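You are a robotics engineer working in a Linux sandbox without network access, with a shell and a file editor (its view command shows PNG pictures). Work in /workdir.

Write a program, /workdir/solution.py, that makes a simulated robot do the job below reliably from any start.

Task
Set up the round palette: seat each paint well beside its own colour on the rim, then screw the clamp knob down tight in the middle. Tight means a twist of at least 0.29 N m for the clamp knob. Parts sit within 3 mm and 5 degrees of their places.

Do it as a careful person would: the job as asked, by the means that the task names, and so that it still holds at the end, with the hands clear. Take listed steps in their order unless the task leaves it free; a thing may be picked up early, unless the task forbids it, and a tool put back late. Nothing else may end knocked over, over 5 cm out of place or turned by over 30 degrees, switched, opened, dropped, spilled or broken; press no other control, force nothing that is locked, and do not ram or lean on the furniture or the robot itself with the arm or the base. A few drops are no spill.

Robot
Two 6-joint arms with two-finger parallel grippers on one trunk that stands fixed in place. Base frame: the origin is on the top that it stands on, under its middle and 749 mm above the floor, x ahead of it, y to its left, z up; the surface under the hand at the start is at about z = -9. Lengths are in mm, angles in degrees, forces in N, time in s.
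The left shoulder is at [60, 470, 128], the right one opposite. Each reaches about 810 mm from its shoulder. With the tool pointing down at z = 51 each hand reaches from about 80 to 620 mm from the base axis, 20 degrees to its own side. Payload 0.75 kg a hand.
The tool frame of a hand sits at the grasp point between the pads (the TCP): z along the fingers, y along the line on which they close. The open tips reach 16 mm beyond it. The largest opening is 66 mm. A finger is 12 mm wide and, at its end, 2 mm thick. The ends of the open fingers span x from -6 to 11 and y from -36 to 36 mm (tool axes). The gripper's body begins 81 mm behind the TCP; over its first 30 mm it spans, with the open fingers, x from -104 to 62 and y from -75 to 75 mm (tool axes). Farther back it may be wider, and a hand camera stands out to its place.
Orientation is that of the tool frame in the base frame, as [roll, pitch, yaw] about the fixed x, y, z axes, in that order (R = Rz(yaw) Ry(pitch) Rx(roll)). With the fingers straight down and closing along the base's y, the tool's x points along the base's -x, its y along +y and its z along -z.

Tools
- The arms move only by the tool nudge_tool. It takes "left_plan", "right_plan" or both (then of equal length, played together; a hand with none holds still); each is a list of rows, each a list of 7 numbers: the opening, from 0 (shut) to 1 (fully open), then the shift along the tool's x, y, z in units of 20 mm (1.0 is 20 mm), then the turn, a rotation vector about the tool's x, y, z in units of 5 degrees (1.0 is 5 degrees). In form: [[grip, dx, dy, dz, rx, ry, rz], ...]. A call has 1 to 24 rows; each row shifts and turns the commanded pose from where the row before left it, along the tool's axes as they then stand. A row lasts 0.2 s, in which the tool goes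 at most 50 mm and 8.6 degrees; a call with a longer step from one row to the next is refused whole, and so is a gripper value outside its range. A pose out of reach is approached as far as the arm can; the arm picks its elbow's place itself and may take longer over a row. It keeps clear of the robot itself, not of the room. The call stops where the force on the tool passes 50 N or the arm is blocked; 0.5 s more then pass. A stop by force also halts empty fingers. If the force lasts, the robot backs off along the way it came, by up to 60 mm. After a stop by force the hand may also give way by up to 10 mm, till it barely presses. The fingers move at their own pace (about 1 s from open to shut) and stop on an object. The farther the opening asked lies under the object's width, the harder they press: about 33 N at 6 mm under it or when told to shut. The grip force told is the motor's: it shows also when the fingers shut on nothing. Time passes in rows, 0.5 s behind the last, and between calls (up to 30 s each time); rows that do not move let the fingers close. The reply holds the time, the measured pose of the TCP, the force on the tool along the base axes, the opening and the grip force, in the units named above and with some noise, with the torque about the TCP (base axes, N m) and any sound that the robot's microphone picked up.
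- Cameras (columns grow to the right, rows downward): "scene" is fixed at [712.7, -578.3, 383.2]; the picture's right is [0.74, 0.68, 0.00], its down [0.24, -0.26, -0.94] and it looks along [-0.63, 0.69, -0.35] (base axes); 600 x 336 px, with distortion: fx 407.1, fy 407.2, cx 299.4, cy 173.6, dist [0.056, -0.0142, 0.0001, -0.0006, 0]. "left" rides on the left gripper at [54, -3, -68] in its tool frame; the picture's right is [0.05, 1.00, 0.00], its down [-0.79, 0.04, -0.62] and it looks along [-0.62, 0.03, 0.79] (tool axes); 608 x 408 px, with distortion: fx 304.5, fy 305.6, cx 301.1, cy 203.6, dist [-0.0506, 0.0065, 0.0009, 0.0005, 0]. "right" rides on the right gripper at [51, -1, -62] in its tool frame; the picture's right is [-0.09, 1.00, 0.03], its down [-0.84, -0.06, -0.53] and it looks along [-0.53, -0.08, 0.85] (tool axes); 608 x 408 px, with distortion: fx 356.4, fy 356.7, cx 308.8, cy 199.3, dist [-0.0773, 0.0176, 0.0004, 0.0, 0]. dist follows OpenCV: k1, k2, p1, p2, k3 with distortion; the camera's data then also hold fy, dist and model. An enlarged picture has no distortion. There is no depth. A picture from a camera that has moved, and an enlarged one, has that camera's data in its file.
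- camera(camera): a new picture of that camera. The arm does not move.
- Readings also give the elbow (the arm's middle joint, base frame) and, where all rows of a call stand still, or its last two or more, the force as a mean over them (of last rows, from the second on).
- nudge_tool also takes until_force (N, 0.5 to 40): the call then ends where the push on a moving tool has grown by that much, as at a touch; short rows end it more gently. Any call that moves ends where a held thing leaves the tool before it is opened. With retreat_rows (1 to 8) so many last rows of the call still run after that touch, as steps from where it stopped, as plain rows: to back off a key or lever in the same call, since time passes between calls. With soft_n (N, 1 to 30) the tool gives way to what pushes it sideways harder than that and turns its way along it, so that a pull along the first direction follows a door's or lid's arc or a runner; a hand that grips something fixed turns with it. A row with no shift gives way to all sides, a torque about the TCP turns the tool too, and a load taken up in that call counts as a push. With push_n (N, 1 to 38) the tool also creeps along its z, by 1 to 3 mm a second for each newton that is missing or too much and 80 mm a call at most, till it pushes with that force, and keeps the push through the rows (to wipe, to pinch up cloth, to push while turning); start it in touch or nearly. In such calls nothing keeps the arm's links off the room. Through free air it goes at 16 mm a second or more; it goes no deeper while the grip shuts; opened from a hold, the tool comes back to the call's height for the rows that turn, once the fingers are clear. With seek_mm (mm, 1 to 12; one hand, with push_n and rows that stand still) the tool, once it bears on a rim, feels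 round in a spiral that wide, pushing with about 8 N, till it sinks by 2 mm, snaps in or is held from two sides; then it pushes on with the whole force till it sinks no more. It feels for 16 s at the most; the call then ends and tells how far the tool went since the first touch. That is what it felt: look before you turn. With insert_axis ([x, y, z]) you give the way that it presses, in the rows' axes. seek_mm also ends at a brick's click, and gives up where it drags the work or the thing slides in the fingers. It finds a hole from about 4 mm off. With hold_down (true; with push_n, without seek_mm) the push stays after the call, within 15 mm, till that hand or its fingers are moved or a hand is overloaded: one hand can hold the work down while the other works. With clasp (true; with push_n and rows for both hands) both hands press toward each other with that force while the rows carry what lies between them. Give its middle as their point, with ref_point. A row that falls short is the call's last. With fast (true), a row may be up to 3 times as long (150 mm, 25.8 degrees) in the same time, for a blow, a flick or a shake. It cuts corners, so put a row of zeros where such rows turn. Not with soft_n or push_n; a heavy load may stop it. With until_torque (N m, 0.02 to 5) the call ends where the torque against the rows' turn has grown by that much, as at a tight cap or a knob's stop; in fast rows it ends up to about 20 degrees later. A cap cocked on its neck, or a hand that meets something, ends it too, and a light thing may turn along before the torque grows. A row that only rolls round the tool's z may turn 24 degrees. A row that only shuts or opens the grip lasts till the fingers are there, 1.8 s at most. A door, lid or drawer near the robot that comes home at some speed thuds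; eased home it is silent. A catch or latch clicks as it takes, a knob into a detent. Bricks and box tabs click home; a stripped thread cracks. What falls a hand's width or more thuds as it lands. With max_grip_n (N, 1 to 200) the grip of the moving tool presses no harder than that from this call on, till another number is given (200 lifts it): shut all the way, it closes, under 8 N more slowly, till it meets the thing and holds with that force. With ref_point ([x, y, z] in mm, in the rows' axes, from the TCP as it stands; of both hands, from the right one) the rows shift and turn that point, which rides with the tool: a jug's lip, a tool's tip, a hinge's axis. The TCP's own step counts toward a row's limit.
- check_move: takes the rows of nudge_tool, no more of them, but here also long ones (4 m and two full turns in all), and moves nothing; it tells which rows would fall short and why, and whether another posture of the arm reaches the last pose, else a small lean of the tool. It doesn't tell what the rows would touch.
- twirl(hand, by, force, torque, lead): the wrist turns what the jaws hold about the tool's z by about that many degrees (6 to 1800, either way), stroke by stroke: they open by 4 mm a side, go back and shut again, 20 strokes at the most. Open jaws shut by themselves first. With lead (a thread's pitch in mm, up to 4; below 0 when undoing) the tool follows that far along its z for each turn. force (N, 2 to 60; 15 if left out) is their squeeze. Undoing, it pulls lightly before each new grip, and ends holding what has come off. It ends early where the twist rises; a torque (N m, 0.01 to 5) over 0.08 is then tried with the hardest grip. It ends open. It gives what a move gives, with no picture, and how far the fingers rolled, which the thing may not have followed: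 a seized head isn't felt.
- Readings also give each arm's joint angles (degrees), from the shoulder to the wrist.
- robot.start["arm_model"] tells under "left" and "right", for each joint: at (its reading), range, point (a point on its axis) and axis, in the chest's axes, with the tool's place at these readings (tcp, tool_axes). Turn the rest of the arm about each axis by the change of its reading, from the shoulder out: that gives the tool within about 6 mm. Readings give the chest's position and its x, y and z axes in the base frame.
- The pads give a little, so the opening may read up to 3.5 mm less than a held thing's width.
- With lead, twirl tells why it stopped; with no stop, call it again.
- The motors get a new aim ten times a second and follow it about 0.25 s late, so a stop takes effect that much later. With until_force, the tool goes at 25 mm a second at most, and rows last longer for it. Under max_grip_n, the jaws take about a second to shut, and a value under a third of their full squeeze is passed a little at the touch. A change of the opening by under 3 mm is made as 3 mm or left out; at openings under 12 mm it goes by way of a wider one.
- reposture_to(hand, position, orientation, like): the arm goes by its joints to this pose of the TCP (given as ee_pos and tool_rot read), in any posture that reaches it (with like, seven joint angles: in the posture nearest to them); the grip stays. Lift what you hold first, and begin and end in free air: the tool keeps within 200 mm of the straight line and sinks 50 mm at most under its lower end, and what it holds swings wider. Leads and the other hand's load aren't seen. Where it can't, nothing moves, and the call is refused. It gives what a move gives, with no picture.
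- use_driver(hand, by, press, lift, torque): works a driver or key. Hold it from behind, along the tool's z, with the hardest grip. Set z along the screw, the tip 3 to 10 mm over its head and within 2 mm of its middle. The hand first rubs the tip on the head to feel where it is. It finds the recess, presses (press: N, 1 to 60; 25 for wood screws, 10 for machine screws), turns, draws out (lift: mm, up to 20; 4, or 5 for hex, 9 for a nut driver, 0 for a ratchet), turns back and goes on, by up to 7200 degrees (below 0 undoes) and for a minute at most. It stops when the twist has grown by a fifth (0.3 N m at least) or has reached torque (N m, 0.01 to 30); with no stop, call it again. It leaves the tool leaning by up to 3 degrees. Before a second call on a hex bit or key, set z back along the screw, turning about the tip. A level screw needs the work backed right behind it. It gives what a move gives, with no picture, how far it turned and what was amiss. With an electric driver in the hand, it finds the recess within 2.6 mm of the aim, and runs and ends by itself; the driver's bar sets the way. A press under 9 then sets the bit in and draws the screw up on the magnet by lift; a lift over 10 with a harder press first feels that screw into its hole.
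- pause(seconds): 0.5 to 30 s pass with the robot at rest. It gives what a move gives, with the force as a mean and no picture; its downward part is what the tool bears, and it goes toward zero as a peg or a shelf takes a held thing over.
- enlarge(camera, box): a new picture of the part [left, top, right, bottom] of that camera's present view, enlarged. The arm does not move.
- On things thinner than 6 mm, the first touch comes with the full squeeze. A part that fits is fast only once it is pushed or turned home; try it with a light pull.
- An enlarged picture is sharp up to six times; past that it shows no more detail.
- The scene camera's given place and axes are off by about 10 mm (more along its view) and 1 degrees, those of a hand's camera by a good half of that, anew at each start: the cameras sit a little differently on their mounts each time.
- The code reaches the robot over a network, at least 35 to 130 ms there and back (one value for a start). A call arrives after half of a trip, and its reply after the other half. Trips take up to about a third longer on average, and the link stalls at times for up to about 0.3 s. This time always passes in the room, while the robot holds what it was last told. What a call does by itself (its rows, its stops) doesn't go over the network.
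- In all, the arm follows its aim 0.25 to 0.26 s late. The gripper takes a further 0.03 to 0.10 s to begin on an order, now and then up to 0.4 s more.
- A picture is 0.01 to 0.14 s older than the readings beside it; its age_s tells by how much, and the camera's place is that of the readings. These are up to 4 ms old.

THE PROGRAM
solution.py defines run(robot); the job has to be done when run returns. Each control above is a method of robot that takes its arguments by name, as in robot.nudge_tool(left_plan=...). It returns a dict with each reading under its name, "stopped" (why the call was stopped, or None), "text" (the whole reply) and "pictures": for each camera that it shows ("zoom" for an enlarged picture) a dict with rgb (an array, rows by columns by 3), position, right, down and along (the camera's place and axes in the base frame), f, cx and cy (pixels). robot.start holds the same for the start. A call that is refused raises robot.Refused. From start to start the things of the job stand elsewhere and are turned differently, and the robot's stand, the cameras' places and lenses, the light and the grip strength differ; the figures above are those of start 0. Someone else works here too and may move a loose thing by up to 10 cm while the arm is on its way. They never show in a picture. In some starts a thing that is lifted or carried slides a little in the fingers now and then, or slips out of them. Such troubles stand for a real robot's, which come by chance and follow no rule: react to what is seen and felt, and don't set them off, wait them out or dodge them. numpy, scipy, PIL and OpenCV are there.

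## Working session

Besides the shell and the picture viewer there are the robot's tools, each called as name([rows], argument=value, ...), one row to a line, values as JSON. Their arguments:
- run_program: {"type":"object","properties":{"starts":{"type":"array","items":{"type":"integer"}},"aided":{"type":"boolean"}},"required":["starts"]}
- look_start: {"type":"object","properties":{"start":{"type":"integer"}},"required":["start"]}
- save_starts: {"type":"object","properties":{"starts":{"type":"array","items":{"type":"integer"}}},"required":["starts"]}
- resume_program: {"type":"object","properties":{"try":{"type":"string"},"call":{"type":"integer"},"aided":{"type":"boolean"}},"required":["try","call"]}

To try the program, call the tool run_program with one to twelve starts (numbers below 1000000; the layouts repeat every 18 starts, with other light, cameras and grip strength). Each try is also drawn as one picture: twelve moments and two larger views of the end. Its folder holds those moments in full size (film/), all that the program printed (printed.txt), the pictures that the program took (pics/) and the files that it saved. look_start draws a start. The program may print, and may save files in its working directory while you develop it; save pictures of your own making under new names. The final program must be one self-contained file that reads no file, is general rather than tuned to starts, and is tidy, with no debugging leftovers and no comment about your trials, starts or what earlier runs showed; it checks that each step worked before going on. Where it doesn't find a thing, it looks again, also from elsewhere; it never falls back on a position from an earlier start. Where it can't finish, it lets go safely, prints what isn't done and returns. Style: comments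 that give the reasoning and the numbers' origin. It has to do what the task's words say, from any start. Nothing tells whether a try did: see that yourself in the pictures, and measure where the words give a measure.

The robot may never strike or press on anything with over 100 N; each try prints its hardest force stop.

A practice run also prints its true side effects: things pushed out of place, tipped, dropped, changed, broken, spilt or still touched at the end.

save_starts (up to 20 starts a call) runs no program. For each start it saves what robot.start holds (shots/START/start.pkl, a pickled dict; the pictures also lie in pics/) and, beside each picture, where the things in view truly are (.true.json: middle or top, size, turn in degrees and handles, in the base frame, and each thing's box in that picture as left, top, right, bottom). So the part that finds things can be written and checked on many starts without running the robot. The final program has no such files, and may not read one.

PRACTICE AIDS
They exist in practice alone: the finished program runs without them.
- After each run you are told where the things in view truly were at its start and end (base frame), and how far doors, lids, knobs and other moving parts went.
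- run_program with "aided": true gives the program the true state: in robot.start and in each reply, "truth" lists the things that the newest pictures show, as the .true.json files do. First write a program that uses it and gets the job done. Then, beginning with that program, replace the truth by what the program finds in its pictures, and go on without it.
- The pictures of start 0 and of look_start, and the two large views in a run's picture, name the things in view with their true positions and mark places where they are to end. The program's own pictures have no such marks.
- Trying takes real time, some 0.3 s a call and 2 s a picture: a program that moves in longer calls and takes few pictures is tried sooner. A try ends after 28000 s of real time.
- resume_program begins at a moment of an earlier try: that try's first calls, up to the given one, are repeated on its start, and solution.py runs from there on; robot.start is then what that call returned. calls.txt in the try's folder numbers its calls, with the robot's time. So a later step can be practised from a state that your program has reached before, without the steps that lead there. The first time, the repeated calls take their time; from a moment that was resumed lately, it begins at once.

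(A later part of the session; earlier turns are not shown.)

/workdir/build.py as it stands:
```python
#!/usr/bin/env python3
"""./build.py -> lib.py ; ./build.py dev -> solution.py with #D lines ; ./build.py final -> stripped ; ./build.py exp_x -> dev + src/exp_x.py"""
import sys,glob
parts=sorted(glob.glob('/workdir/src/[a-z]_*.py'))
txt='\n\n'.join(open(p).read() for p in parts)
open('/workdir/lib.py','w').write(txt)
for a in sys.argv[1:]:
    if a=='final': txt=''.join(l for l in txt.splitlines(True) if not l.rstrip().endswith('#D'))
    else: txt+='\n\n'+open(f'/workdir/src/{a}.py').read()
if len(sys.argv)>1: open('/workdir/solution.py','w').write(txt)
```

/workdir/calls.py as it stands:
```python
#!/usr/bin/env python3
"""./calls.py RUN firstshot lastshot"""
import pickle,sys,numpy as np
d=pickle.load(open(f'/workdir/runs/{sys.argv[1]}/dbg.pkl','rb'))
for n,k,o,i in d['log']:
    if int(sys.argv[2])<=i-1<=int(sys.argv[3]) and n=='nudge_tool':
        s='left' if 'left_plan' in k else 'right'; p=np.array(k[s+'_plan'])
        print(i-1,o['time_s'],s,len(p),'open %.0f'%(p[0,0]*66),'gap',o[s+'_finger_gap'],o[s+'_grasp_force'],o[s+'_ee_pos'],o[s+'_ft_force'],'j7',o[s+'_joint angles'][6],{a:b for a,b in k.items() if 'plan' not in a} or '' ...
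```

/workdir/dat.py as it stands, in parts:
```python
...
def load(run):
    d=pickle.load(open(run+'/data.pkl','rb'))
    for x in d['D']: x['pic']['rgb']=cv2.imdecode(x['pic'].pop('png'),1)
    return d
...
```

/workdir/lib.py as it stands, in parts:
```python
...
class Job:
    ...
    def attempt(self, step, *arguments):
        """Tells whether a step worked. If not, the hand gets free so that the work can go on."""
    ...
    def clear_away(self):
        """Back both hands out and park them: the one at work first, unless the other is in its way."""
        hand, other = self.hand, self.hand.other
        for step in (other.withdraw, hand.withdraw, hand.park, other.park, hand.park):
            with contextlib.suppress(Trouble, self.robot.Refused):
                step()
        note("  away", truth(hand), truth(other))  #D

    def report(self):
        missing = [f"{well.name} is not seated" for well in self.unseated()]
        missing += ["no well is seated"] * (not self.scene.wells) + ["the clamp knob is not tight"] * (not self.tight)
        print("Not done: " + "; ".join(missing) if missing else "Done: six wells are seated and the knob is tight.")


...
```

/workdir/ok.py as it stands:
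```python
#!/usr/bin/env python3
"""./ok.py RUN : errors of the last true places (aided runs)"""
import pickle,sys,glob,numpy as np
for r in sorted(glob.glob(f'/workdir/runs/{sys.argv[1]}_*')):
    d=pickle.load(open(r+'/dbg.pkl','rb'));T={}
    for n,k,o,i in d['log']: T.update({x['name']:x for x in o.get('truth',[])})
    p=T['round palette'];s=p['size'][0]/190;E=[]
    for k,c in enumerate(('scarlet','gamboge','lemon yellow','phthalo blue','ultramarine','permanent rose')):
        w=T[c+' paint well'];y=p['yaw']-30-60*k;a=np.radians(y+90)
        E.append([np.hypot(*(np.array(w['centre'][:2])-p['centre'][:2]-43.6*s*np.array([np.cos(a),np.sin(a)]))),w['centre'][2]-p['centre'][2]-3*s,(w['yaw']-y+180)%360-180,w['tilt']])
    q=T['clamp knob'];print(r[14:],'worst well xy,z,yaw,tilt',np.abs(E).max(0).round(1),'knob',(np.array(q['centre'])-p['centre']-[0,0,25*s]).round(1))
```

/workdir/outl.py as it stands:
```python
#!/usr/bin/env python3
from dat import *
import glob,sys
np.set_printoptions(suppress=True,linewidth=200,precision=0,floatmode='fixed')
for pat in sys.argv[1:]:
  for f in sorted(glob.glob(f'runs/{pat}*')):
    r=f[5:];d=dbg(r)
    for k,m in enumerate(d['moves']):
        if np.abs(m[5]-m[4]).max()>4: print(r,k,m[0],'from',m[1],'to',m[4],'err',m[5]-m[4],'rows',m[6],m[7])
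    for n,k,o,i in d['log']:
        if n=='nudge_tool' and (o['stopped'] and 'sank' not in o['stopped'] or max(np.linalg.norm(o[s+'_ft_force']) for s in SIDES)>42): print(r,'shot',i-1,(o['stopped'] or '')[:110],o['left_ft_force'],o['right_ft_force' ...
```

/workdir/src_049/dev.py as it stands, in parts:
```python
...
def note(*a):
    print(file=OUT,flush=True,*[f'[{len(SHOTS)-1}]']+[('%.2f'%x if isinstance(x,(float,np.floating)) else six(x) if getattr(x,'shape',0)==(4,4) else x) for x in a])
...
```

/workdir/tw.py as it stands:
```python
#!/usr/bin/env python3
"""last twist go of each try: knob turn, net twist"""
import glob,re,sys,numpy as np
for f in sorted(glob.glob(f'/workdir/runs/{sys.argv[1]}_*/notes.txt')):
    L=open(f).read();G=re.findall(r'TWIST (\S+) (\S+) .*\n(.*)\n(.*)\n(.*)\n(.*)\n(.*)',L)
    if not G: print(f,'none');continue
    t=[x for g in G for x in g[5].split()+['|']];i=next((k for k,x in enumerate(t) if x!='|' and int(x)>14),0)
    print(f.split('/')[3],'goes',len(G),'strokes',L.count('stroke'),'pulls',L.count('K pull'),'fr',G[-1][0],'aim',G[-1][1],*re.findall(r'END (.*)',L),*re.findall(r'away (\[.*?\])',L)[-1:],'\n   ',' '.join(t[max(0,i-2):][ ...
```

run_program(starts=[47,48,49,50,51,52,53], aided=true)

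```text
start 47: the program ran to its end; ended at 725 s after 568 calls; force stops 0; side effects: none; picture: runs/049_start47/film.png
truly, at the start (base frame, mm): round palette middle [213.0, 54.0, 19.0], turned -85.0 degrees; scarlet paint well middle [253.0, 308.0, 11.0], turned 167.0 degrees; gamboge paint well middle [320.0, 235.0, 11.0], turned -95.0 degrees; lemon yellow paint well middle [294.0, -181.0, 11.0], turned -64.0 degrees; phthalo blue paint well middle [173.0, -152.0, 11.0], turned 59.0 degrees; ultramarine paint well middle [218.0, 227.0, 11.0], turned -22.0 degrees; permanent rose paint well middle [244.0, -249.0, 11.0], turned 59.0 degrees; clamp knob middle [161.0, -244.0, 12.0], turned -62.0 degrees; knob tray middle [235.0, -201.0, 0.0], turned -88.0 degrees; well tray middle [261.0, 276.0, 0.0], turned -86.0 degrees
truly, at the end (base frame, mm): round palette middle [213.0, 54.0, 19.0], turned -85.0 degrees; scarlet paint well middle [253.0, 35.0, 22.0], turned -115.0 degrees; gamboge paint well middle [216.0, 8.0, 22.0], turned -175.0 degrees; lemon yellow paint well middle [175.0, 28.0, 22.0], turned 125.0 degrees; phthalo blue paint well middle [171.0, 73.0, 22.0], turned 65.0 degrees; ultramarine paint well middle [209.0, 98.0, 22.0], turned 5.0 degrees; permanent rose paint well middle [249.0, 80.0, 22.0], turned -55.0 degrees; clamp knob middle [213.0, 54.0, 45.0], turned 20.0 degrees; well tray middle [261.0, 276.0, 0.0], turned -86.0 degrees; knob tray middle [235.0, -201.0, 0.0], turned -88.0 degrees; sample pan tin middle [143.0, -646.0, 3.0], turned 3.0 degrees
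Setback: the left arm did not get there: stopped in row 5 (left hand): the held thing left the tool; the commanded pose is now the measured one
Done: six wells are seated and the knob is tight.

start 48: the program ran to its end; ended at 842 s after 657 calls; force stops 0; side effects: none; picture: runs/049_start48/film.png
truly, at the start (base frame, mm): round palette middle [215.0, -6.0, 23.0], turned -70.0 degrees; scarlet paint well middle [150.0, 205.0, 15.0], turned 24.0 degrees; gamboge paint well middle [241.0, -210.0, 15.0], turned 26.0 degrees; lemon yellow paint well middle [467.0, -44.0, 9.0], turned 88.0 degrees; phthalo blue paint well middle [426.0, 165.0, 9.0], turned 175.0 degrees; ultramarine paint well middle [234.0, 297.0, 15.0], turned -165.0 degrees; permanent rose paint well middle [332.0, -260.0, 15.0], turned -65.0 degrees; clamp knob middle [269.0, -292.0, 16.0], turned -152.0 degrees; knob tray middle [306.0, -222.0, 4.0], turned -74.0 degrees; well tray middle [190.0, 257.0, 4.0], turned -71.0 degrees
truly, at the end (base frame, mm): round palette middle [214.0, -8.0, 23.0], turned -69.0 degrees; scarlet paint well middle [261.0, -17.0, 26.0], turned -100.0 degrees; gamboge paint well middle [231.0, -53.0, 26.0], turned -160.0 degrees; lemon yellow paint well middle [184.0, -45.0, 26.0], turned 141.0 degrees; phthalo blue paint well middle [167.0, -1.0, 26.0], turned 81.0 degrees; ultramarine paint well middle [198.0, 35.0, 26.0], turned 20.0 degrees; permanent rose paint well middle [245.0, 29.0, 26.0], turned -40.0 degrees; clamp knob middle [214.0, -8.0, 51.0], turned -57.0 degrees; knob tray middle [306.0, -222.0, 4.0], turned -74.0 degrees; well tray middle [190.0, 257.0, 4.0], turned -71.0 degrees; sample pan tin middle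 [403.0, -693.0, 6.0], turned 23.0 degrees
Done: six wells are seated and the knob is tight.

start 49: the program ran to its end; ended at 811 s after 628 calls; force stops 0; side effects: none; picture: runs/049_start49/film.png
truly, at the start (base frame, mm): round palette middle [287.0, 23.0, 22.0], turned -99.0 degrees; scarlet paint well middle [264.0, 218.0, 15.0], turned -156.0 degrees; gamboge paint well middle [279.0, 309.0, 15.0], turned 96.0 degrees; lemon yellow paint well middle [549.0, -120.0, 9.0], turned -129.0 degrees; phthalo blue paint well middle [364.0, -251.0, 15.0], turned -46.0 degrees; ultramarine paint well middle [270.0, -209.0, 15.0], turned 21.0 degrees; permanent rose paint well middle [367.0, 213.0, 15.0], turned 44.0 degrees; clamp knob middle [276.0, -396.0, 10.0], turned -82.0 degrees; well tray middle [311.0, 262.0, 5.0], turned -86.0 degrees; knob tray middle [350.0, -200.0, 5.0], turned -85.0 degrees
truly, at the end (base frame, mm): round palette middle [287.0, 23.0, 22.0], turned -99.0 degrees; scarlet paint well middle [322.0, -5.0, 25.0], turned -129.0 degrees; gamboge paint well middle [279.0, -21.0, 25.0], turned 171.0 degrees; lemon yellow paint well middle [245.0, 8.0, 25.0], turned 111.0 degrees; phthalo blue paint well middle [253.0, 52.0, 25.0], turned 51.0 degrees; ultramarine paint well middle [294.0, 68.0, 25.0], turned -9.0 degrees; permanent rose paint well middle [329.0, 39.0, 25.0], turned -70.0 degrees; clamp knob middle [287.0, 23.0, 48.0], turned 98.0 degrees; well tray middle [311.0, 262.0, 5.0], turned -86.0 degrees; knob tray middle [350.0, -200.0, 5.0], turned -85.0 degrees; sample pan tin middle [260.0, -712.0, 8.0], turned 12.0 degrees
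Setback: the right arm did not get there: stopped in row 9 (right hand): the held thing left the tool; the commanded pose is now the measured one
Done: six wells are seated and the knob is tight.

start 50: the program ran to its end; ended at 776 s after 594 calls; force stops 0; side effects: none; picture: runs/049_start50/film.png
truly, at the start (base frame, mm): round palette middle [251.0, 27.0, 17.0], turned -84.0 degrees; scarlet paint well middle [294.0, -247.0, 8.0], turned -99.0 degrees; gamboge paint well middle [277.0, 336.0, 8.0], turned 15.0 degrees; lemon yellow paint well middle [197.0, 232.0, 8.0], turned 1.0 degrees; phthalo blue paint well middle [489.0, 75.0, 3.0], turned -103.0 degrees; ultramarine paint well middle [402.0, -166.0, 8.0], turned -168.0 degrees; permanent rose paint well middle [263.0, -166.0, 8.0], turned -180.0 degrees; clamp knob middle [244.0, -355.0, 3.0], turned -173.0 degrees; knob tray middle [322.0, -201.0, -3.0], turned -91.0 degrees; well tray middle [264.0, 282.0, -3.0], turned -86.0 degrees
truly, at the end (base frame, mm): round palette middle [249.0, 22.0, 17.0], turned -83.0 degrees; scarlet paint well middle [293.0, 2.0, 20.0], turned -114.0 degrees; gamboge paint well middle [255.0, -25.0, 20.0], turned -173.0 degrees; lemon yellow paint well middle [211.0, -6.0, 20.0], turned 127.0 degrees; phthalo blue paint well middle [207.0, 41.0, 20.0], turned 67.0 degrees; ultramarine paint well middle [245.0, 70.0, 20.0], turned 6.0 degrees; permanent rose paint well middle [288.0, 51.0, 20.0], turned -53.0 degrees; clamp knob middle [249.0, 22.0, 44.0], turned 148.0 degrees; well tray middle [264.0, 281.0, -3.0], turned -86.0 degrees; knob tray middle [322.0, -201.0, -3.0], turned -91.0 degrees
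Done: six wells are seated and the knob is tight.

start 51: the program ran to its end; ended at 698 s after 540 calls; force stops 0; side effects: none; picture: runs/049_start51/film.png
truly, at the start (base frame, mm): round palette middle [178.0, -20.0, 25.0], turned -91.0 degrees; scarlet paint well middle [282.0, 139.0, 17.0], turned -30.0 degrees; gamboge paint well middle [127.0, -169.0, 17.0], turned 140.0 degrees; lemon yellow paint well middle [176.0, -313.0, 17.0], turned -80.0 degrees; phthalo blue paint well middle [381.0, 147.0, 11.0], turned -61.0 degrees; ultramarine paint well middle [249.0, -212.0, 17.0], turned -22.0 degrees; permanent rose paint well middle [180.0, 216.0, 17.0], turned -176.0 degrees; clamp knob middle [72.0, -288.0, 17.0], turned -167.0 degrees; well tray middle [251.0, 214.0, 6.0], turned -15.0 degrees; knob tray middle [181.0, -244.0, 6.0], turned -99.0 degrees
truly, at the end (base frame, mm): round palette middle [184.0, -22.0, 25.0], turned -89.0 degrees; scarlet paint well middle [226.0, -45.0, 28.0], turned -119.0 degrees; gamboge paint well middle [184.0, -68.0, 28.0], turned -179.0 degrees; lemon yellow paint well middle [144.0, -47.0, 28.0], turned 121.0 degrees; phthalo blue paint well middle [144.0, 2.0, 28.0], turned 61.0 degrees; ultramarine paint well middle [183.0, 25.0, 28.0], turned 1.0 degrees; permanent rose paint well middle [225.0, 1.0, 28.0], turned -59.0 degrees; clamp knob middle [184.0, -22.0, 52.0], turned 121.0 degrees; well tray middle [251.0, 214.0, 6.0], turned -15.0 degrees; knob tray middle [181.0, -244.0, 6.0], turned -99.0 degrees
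Done: six wells are seated and the knob is tight.

start 52: the program ran to its end; ended at 668 s after 485 calls; force stops 0; side effects: none; picture: runs/049_start52/film.png
truly, at the start (base frame, mm): round palette middle [201.0, 58.0, 20.0], turned -97.0 degrees; scarlet paint well middle [143.0, -107.0, 13.0], turned -75.0 degrees; gamboge paint well middle [171.0, -224.0, 13.0], turned -138.0 degrees; lemon yellow paint well middle [348.0, -207.0, 7.0], turned -170.0 degrees; phthalo blue paint well middle [381.0, 186.0, 13.0], turned -178.0 degrees; ultramarine paint well middle [290.0, 304.0, 13.0], turned 2.0 degrees; permanent rose paint well middle [268.0, 214.0, 13.0], turned 156.0 degrees; clamp knob middle [124.0, -322.0, 8.0], turned 19.0 degrees; well tray middle [320.0, 245.0, 3.0], turned -103.0 degrees; knob tray middle [203.0, -182.0, 3.0], turned -106.0 degrees
truly, at the end (base frame, mm): round palette middle [200.0, 59.0, 20.0], turned -96.0 degrees; scarlet paint well middle [234.0, 33.0, 22.0], turned -126.0 degrees; gamboge paint well middle [195.0, 17.0, 22.0], turned 174.0 degrees; lemon yellow paint well middle [161.0, 42.0, 22.0], turned 114.0 degrees; phthalo blue paint well middle [166.0, 84.0, 22.0], turned 54.0 degrees; ultramarine paint well middle [205.0, 101.0, 22.0], turned -6.0 degrees; permanent rose paint well middle [239.0, 75.0, 22.0], turned -66.0 degrees; clamp knob middle [200.0, 59.0, 44.0], turned 142.0 degrees; well tray middle [320.0, 245.0, 3.0], turned -103.0 degrees; knob tray middle [203.0, -182.0, 3.0], turned -106.0 degrees
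Done: six wells are seated and the knob is tight.

start 53: the program ran to its end; ended at 844 s after 611 calls; force stops 0; side effects: none; picture: runs/049_start53/film.png
truly, at the start (base frame, mm): round palette middle [274.0, 53.0, 22.0], turned -107.0 degrees; scarlet paint well middle [319.0, 345.0, 16.0], turned 175.0 degrees; gamboge paint well middle [275.0, 245.0, 16.0], turned 22.0 degrees; lemon yellow paint well middle [588.0, -69.0, 10.0], turned -112.0 degrees; phthalo blue paint well middle [437.0, 127.0, 10.0], turned 130.0 degrees; ultramarine paint well middle [279.0, -149.0, 16.0], turned -133.0 degrees; permanent rose paint well middle [365.0, -228.0, 16.0], turned 124.0 degrees; clamp knob middle [372.0, -335.0, 10.0], turned -82.0 degrees; knob tray middle [342.0, -177.0, 6.0], turned -88.0 degrees; well tray middle [336.0, 306.0, 6.0], turned -93.0 degrees
truly, at the end (base frame, mm): round palette middle [273.0, 51.0, 22.0], turned -108.0 degrees; scarlet paint well middle [301.0, 19.0, 25.0], turned -137.0 degrees; gamboge paint well middle [259.0, 11.0, 25.0], turned 162.0 degrees; lemon yellow paint well middle [232.0, 42.0, 25.0], turned 102.0 degrees; phthalo blue paint well middle [245.0, 82.0, 25.0], turned 42.0 degrees; ultramarine paint well middle [286.0, 91.0, 25.0], turned -18.0 degrees; permanent rose paint well middle [314.0, 59.0, 25.0], turned -78.0 degrees; clamp knob middle [273.0, 51.0, 46.0], turned 98.0 degrees; well tray middle [336.0, 306.0, 6.0], turned -93.0 degrees; knob tray middle [342.0, -177.0, 6.0], turned -88.0 degrees
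Setback: the right arm did not get there: stopped in row 5 (right hand): the held thing left the tool; the commanded pose is now the measured one
Setback: the right arm did not get there: stopped in row 22 (right hand): the held thing left the tool; the commanded pose is now the measured one
Setback: the left arm did not get there: stopped in row 5 (left hand): the held thing left the tool; the commanded pose is now the measured one
Done: six wells are seated and the knob is tight.
```

```bash
cd /workdir; rm -rf src_047; cp -r src src_049; ./ok.py 049; ./tw.py 049 | cut -c1-200; ./outl.py 049 | grep -v "left the tool" | cut -c1-150 | head; grep -h -A2 "TROUBLE" runs/049*/notes.txt | grep spot | cut -c1-120
```

```text
049_start47 worst well xy,z,yaw,tilt [1.3 0.1 0.  0. ] knob [0.  0.  0.1]
049_start48 worst well xy,z,yaw,tilt [1.7 0.2 1.  0. ] knob [0. 0. 1.]
049_start49 worst well xy,z,yaw,tilt [1.3 0.  1.  0. ] knob [0.  0.  0.6]
049_start50 worst well xy,z,yaw,tilt [2.2 0.2 1.  0. ] knob [0. 0. 0.]
049_start51 worst well xy,z,yaw,tilt [1.6 0.2 0.  0. ] knob [0.  0.  0.4]
049_start52 worst well xy,z,yaw,tilt [1.3 0.9 0.  0. ] knob [ 0.   0.  -0.1]
049_start53 worst well xy,z,yaw,tilt [1.3 0.1 1.  0. ] knob [0.  0.  0.2]
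049_start47 goes 2 strokes 17 pulls 2 fr 0.12 aim 0.64 [255.0, -85.0] [255.0, -85.0] 
    -1 12 24 31 41 58 58 66 82 |
049_start48 goes 4 strokes 22 pulls 2 fr 0.15 aim 0.48 [351.0, -69.0] [348.0, -69.0] 
    17 8 11 20 33 17 17 26 24 26 32 51 43 33 41 40 29 41 52 36 42 19 3 30 36 30 -5 47 1 30 -1 10 8 39 | 23 44 39 43 41 38 47 34 31 36 18 12 35 44 22 31 46 41 51 53 22 43 64 65 |
049_start49 goes 4 strokes 17 pulls 2 fr 0.12 aim 0.55 [163.0, -99.0] [163.0, -99.0] 
    11 9 16 22 19 21 25 30 30 28 24 34 | 26 27 17 21 14 46 35 38 28 30 17 24 34 32 40 38 45 41 65 52 64 |
049_start50 goes 3 strokes 21 pulls 2 fr 0.14 aim 0.65 [129.0, -83.0] [129.0, -83.0] 
    9 11 16 31 49 56 77 |
049_start51 goes 2 strokes 15 pulls 1 fr 0.12 aim 0.49 [152.0, -89.0] [150.0, -89.0] 
    4 7 21 14 11 19 21 17 12 27 18 17 8 20 21 27 40 42 51 37 50 37 36 39 24 21 1 21 | 54 57 59 53 42 45 41 28 43 23 30 28 5 3 30 22 30 27 6 21 17 20 25 57 89 |
049_start52 goes 1 strokes 17 pulls 2 fr 0.12 aim 0.64 [122.0, -96.0] [122.0, -96.0] 
    -2 3 26 42 53 60 67 80 |
049_start53 goes 1 strokes 20 pulls 1 fr 0.12 aim 0.57 [154.0, -108.0] [154.0, -108.0] 
    12 14 18 16 21 24 27 31 33 28 33 38 35 33 23 27 34 30 28 21 22 16 20 13 47 63 66 61 |
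049_start49 28 right from [ 31.  51.  44.  12.  83. -81.] to [71. 41. 56. -4. 87. 80.] err [ -26.    4.  -11.    9.    2. -104.] rows 22 [8. 8. 2.]
049_start51 207 left from [ 52.  19. 112.  52.  47.  74.] to [ 43.   8. 111.  44.  61.  79.] err [  7.   9.   2.   7. -12.  -4.] rows 7 [ 1. -2.  0.]
049_start52 122 right from [ 84.  53.  41. -21.  97. 117.] to [ 85.  59.  22. -21. 110. 114.] err [ 1. -2.  6.  0. -2.  1.] rows 3 [ -0. -14.  -2.]
[53]   spot the scarlet well [  3.1   1.6 -26.5  -0.1   1.0   2.1] 0.94 1.00 19
[21]   spot the lemon yellow well [-32.7  17.5 -55.8   6.0   8.3 -42.5] 0.98 1.00 9
[38]   spot the ultramarine well [  0.1  -2.9 -24.7   0.5  -0.3  -3.9] 1.00 1.00 44
[43]   spot the ultramarine well [-27.4 -22.3 -33.5   0.3   9.3   5.8] 1.00 1.00 21
[65]   spot the scarlet well [  1.1   0.3 -23.7   1.4  -0.2   0.2] 0.97 1.00 23
```

```bash
cd /workdir && ./calls.py 049_start51 0 999 | tail -9 | cut -c1-140; cat > src/exp_drop.py <<'E'
class Dropper:
    def __init__(s, r):
        s.r = r; s.start = r.start; s.Refused = r.Refused; s.done = set(); s.job = None
        s.rng = np.random.default_rng(int(abs(r.start['left_ee_pos'][0] * 10 + r.start['right_ee_pos'][1] * 1000)))
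    def __getattr__(s, n): return getattr(s.r, n)
    def nudge_tool(s, **k):
        j = s.job; key = j.hand.side + '_plan'
        if j.load is not None and id(j.load) not in s.done and len(k.get(key, [])) > 7 and not j.on_stud:
            s.done.add(id(j.load)); rows = [list(r) for r in k[key]]; n = int(s.rng.integers(2, len(rows) + 1))
            rows = rows[:n]; rows[-1][0] = (j.hand.gap + 16) / 66
            o = dict(s.r.nudge_tool(**{key: rows})); p = s.r.pause(seconds=1.5)
            t = [x for x in p.get('truth', []) if j.load.name.split()[1] in x['name']]
            note('DROP', j.load.name, n, len(k[key]), [(x['centre'], x['tilt']) for x in t])
            o['stopped'] = 'x'
            return o
        return s.r.nudge_tool(**k)
def _run(robot):
    robot = Dropper(robot)
    job = robot.job = Job(robot)
    job.setbacks = -7
    job.attempt(job.work)
    job.clear_away()
    job.report()
_print = print
def print(*a, **k):
    if k or not str(a[0]).endswith(': x'): _print(*a, **k)
E
./build.py dev exp_drop
```

```text
105 680.2 left 1 open 0 gap 0.0 26.0 [232.2, 61.0, 40.2] [-2.4, 1.8, 13.5] j7 73.8  
105 681.1 left 1 open 0 gap 0.0 25.5 [232.3, 60.7, 40.3] [-0.3, 0.6, 5.3] j7 73.7  
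105 682.5 left 7 open 0 gap 0.0 25.8 [239.2, 70.1, 57.2] [1.3, -1.7, 0.3] j7 74.6  stopped in row 2 (right hand): the held thing left the to
105 683.4 right 1 open 14 gap 14.0 0.2 [159.4, -23.3, 63.4] [1.0, 3.3, 0.7] j7 -88.5  
105 685.4 left 7 open 0 gap 0.0 25.8 [270.5, 124.2, 133.6] [-1.5, -0.9, -4.6] j7 79.2  
105 687.4 right 7 open 14 gap 14.0 0.1 [161.5, -24.5, 160.1] [0.2, 0.2, -3.6] j7 -88.5  
105 692.8 right 24 open 14 gap 14.0 0.0 [317.1, -399.3, 242.3] [5.4, 1.5, 2.5] j7 -3.1  
105 693.9 right 3 open 14 gap 14.0 0.0 [308.3, -426.0, 252.8] [5.1, 0.9, 2.3] j7 5.7  
105 698.0 left 17 open 0 gap 0.0 25.7 [317.4, 418.8, 252.3] [0.1, -1.1, -3.8] j7 -0.7  
```

run_program(starts=[39,41,44,36], aided=true)

```text
start 39: the program ran to its end; ended at 420 s after 248 calls; force stops 0; side effects: none; picture: runs/050_start39/film.png
truly, at the start (base frame, mm): round palette middle [198.0, 23.0, 22.0], turned -80.0 degrees; scarlet paint well middle [154.0, -166.0, 15.0], turned -76.0 degrees; gamboge paint well middle [112.0, 245.0, 15.0], turned 98.0 degrees; lemon yellow paint well middle [424.0, -150.0, 9.0], turned -130.0 degrees; phthalo blue paint well middle [273.0, 209.0, 15.0], turned 28.0 degrees; ultramarine paint well middle [169.0, 312.0, 15.0], turned 43.0 degrees; permanent rose paint well middle [272.0, -248.0, 15.0], turned 21.0 degrees; clamp knob middle [198.0, -274.0, 16.0], turned -117.0 degrees; knob tray middle [254.0, -197.0, 4.0], turned -82.0 degrees; well tray middle [173.0, 262.0, 4.0], turned -90.0 degrees
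truly, at the end (base frame, mm): round palette middle [198.0, 23.0, 22.0], turned -80.0 degrees; scarlet paint well middle [154.0, -166.0, 15.0], turned -76.0 degrees; gamboge paint well middle [112.0, 246.0, 15.0], turned 98.0 degrees; lemon yellow paint well middle [424.0, -150.0, 9.0], turned -130.0 degrees; phthalo blue paint well middle [273.0, 209.0, 15.0], turned 28.0 degrees; ultramarine paint well middle [175.0, 137.0, 23.0], turned 11.0 degrees; permanent rose paint well middle [232.0, 53.0, 25.0], turned -50.0 degrees; clamp knob middle [198.0, -274.0, 16.0], turned -117.0 degrees; well tray middle [173.0, 262.0, 4.0], turned -90.0 degrees; knob tray middle [254.0, -197.0, 4.0], turned -82.0 degrees; sample pan tin middle [267.0, -711.0, 6.0], turned -51.0 degrees
Setback: the ultramarine well is nowhere to be seen right side up
Not done: the ultramarine well is not seated; the phthalo blue well is not seated; the lemon yellow well is not seated; the scarlet well is not seated; the gamboge well is not seated; the clamp knob is not tight

start 41: the program ran to its end; ended at 2784 s after 1546 calls; force stops 0; side effects: none; picture: runs/050_start41/film.png
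truly, at the start (base frame, mm): round palette middle [257.0, -8.0, 15.0], turned -98.0 degrees; scarlet paint well middle [216.0, 219.0, 8.0], turned -160.0 degrees; gamboge paint well middle [307.0, 286.0, 8.0], turned -72.0 degrees; lemon yellow paint well middle [309.0, -288.0, 8.0], turned 120.0 degrees; phthalo blue paint well middle [464.0, 191.0, 2.0], turned 76.0 degrees; ultramarine paint well middle [243.0, -184.0, 8.0], turned -111.0 degrees; permanent rose paint well middle [364.0, -181.0, 8.0], turned 122.0 degrees; clamp knob middle [226.0, -289.0, 8.0], turned 169.0 degrees; knob tray middle [296.0, -238.0, -3.0], turned -94.0 degrees; well tray middle [264.0, 240.0, -3.0], turned -88.0 degrees
truly, at the end (base frame, mm): round palette middle [257.0, -8.0, 15.0], turned -98.0 degrees; scarlet paint well middle [291.0, -34.0, 18.0], turned -128.0 degrees; gamboge paint well middle [251.0, -50.0, 18.0], turned 172.0 degrees; lemon yellow paint well middle [218.0, -23.0, 18.0], turned 112.0 degrees; phthalo blue paint well middle [223.0, 19.0, 18.0], turned 52.0 degrees; ultramarine paint well middle [255.0, -51.0, 37.0], turned -64.0 degrees; permanent rose paint well middle [297.0, 9.0, 18.0], turned -68.0 degrees; clamp knob middle [226.0, -289.0, 8.0], turned 170.0 degrees; knob tray middle [296.0, -238.0, -3.0], turned -94.0 degrees; well tray middle [264.0, 240.0, -3.0], turned -88.0 degrees
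Setback: neither hand can bring the ultramarine well from [285.0 -72.0] to its place
Setback: neither hand can bring the ultramarine well from [248.0 -35.0] to its place
Setback: neither hand can bring the ultramarine well from [261.0 -41.0] to its place
Setback: neither hand can bring the ultramarine well from [262.0 -41.0] to its place
Setback: neither hand can bring the ultramarine well from [248.0 -35.0] to its place
Setback: neither hand can bring the ultramarine well from [262.0 -41.0] to its place
Setback: neither hand can bring the ultramarine well from [261.0 -41.0] to its place
Setback: neither hand can bring the ultramarine well from [261.0 -42.0] to its place
Setback: neither hand can bring the ultramarine well from [261.0 -41.0] to its place
Setback: neither hand can bring the ultramarine well from [248.0 -35.0] to its place
Setback: neither hand can bring the ultramarine well from [261.0 -42.0] to its place
Setback: the ultramarine well is nowhere to be seen right side up
Not done: the ultramarine well is not seated; the clamp knob is not tight

start 44: the program ran to its end; ended at 1006 s after 800 calls; force stops 0; side effects: none; picture: runs/050_start44/film.png
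truly, at the start (base frame, mm): round palette middle [226.0, -37.0, 14.0], turned 88.0 degrees; scarlet paint well middle [287.0, -244.0, 7.0], turned 125.0 degrees; gamboge paint well middle [185.0, -317.0, 7.0], turned 167.0 degrees; lemon yellow paint well middle [19.0, 172.0, 1.0], turned -64.0 degrees; phthalo blue paint well middle [256.0, 146.0, 7.0], turned -141.0 degrees; ultramarine paint well middle [130.0, -211.0, 7.0], turned -109.0 degrees; permanent rose paint well middle [174.0, 249.0, 7.0], turned 173.0 degrees; clamp knob middle [250.0, 323.0, 2.0], turned -125.0 degrees; knob tray middle [184.0, 188.0, -3.0], turned 93.0 degrees; well tray middle [204.0, -267.0, -3.0], turned 83.0 degrees
truly, at the end (base frame, mm): round palette middle [215.0, -33.0, 14.0], turned 59.0 degrees; scarlet paint well middle [196.0, 5.0, 17.0], turned 28.0 degrees; gamboge paint well middle [237.0, 4.0, 17.0], turned -31.0 degrees; lemon yellow paint well middle [257.0, -34.0, 17.0], turned -91.0 degrees; phthalo blue paint well middle [236.0, -70.0, 17.0], turned -151.0 degrees; ultramarine paint well middle [193.0, -68.0, 17.0], turned 149.0 degrees; permanent rose paint well middle [173.0, -32.0, 17.0], turned 89.0 degrees; clamp knob middle [215.0, -33.0, 38.0], turned 90.0 degrees; well tray middle [204.0, -267.0, -3.0], turned 83.0 degrees; knob tray middle [184.0, 188.0, -3.0], turned 93.0 degrees
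Done: six wells are seated and the knob is tight.

start 36: the program ran to its end; ended at 1048 s after 814 calls; force stops 0; side effects: none; picture: runs/050_start36/film.png
truly, at the start (base frame, mm): round palette middle [266.0, 30.0, 15.0], turned -66.0 degrees; scarlet paint well middle [229.0, -157.0, 8.0], turned -90.0 degrees; gamboge paint well middle [318.0, -206.0, 8.0], turned 156.0 degrees; lemon yellow paint well middle [501.0, -93.0, 2.0], turned -92.0 degrees; phthalo blue paint well middle [206.0, 241.0, 8.0], turned 118.0 degrees; ultramarine paint well middle [260.0, 355.0, 8.0], turned 80.0 degrees; permanent rose paint well middle [353.0, 254.0, 8.0], turned 9.0 degrees; clamp knob middle [224.0, -239.0, 9.0], turned 128.0 degrees; knob tray middle [307.0, -181.0, -2.0], turned -78.0 degrees; well tray middle [266.0, 299.0, -2.0], turned -77.0 degrees
truly, at the end (base frame, mm): round palette middle [269.0, 27.0, 15.0], turned -69.0 degrees; scarlet paint well middle [312.0, 20.0, 18.0], turned -99.0 degrees; gamboge paint well middle [284.0, -14.0, 18.0], turned -160.0 degrees; lemon yellow paint well middle [241.0, -6.0, 18.0], turned 141.0 degrees; phthalo blue paint well middle [225.0, 35.0, 18.0], turned 81.0 degrees; ultramarine paint well middle [254.0, 68.0, 18.0], turned 21.0 degrees; permanent rose paint well middle [297.0, 62.0, 18.0], turned -39.0 degrees; clamp knob middle [269.0, 27.0, 40.0], turned 37.0 degrees; well tray middle [266.0, 299.0, -2.0], turned -77.0 degrees; knob tray middle [307.0, -181.0, -2.0], turned -78.0 degrees; sample pan tin middle [281.0, -733.0, 26.0], turned 74.0 degrees
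Done: six wells are seated and the knob is tight.
```

```bash
cd /workdir && ls && wc -l src/*.py
```

```text
ang.py
build.py
calls.py
cover.py
crop.py
dat.py
ed.py
err1.py
err2.py
err3.py
fing.py
geo0.py
geo1.py
geo2.py
geo3.py
hue.pkl
hue1.py
hue2.py
hue3.py
kin.py
knob.sh
lag.py
lag2.py
layouts.pkl
lib.py
mont.py
notes.txt
obs.pkl
offs.py
ok.py
old
outl.py
pal.py
pics
plot.py
reach1.py
replay.py
resume.py
runs
seatdata.py
shots
show.py
solution.py
sp.py
sp2.py
src
src_049
start0
step1.py
stiff.py
tab.py
test1.py
test2.py
test3.py
test4.py
test5.py
test6.py
test7.py
tw.py
zmap.py
    86 src/a_head.py
   270 src/b_arm.py
   216 src/c_view.py
   108 src/d_shapes.py
    27 src/dev.py
   134 src/e_find.py
    30 src/exp_bare.py
     6 src/exp_bare2.py
    12 src/exp_clear.py
    60 src/exp_data.py
    26 src/exp_drop.py
    22 src/exp_joint.py
    12 src/exp_long.py
     6 src/exp_phase.py
    25 src/exp_resume.py
    20 src/exp_step.py
    23 src/exp_twist.py
    12 src/exp_undo.py
    20 src/exp_undo2.py
   135 src/f_hand.py
   107 src/g_things.py
   216 src/h_scene.py
   500 src/i_job.py
  2073 total
```

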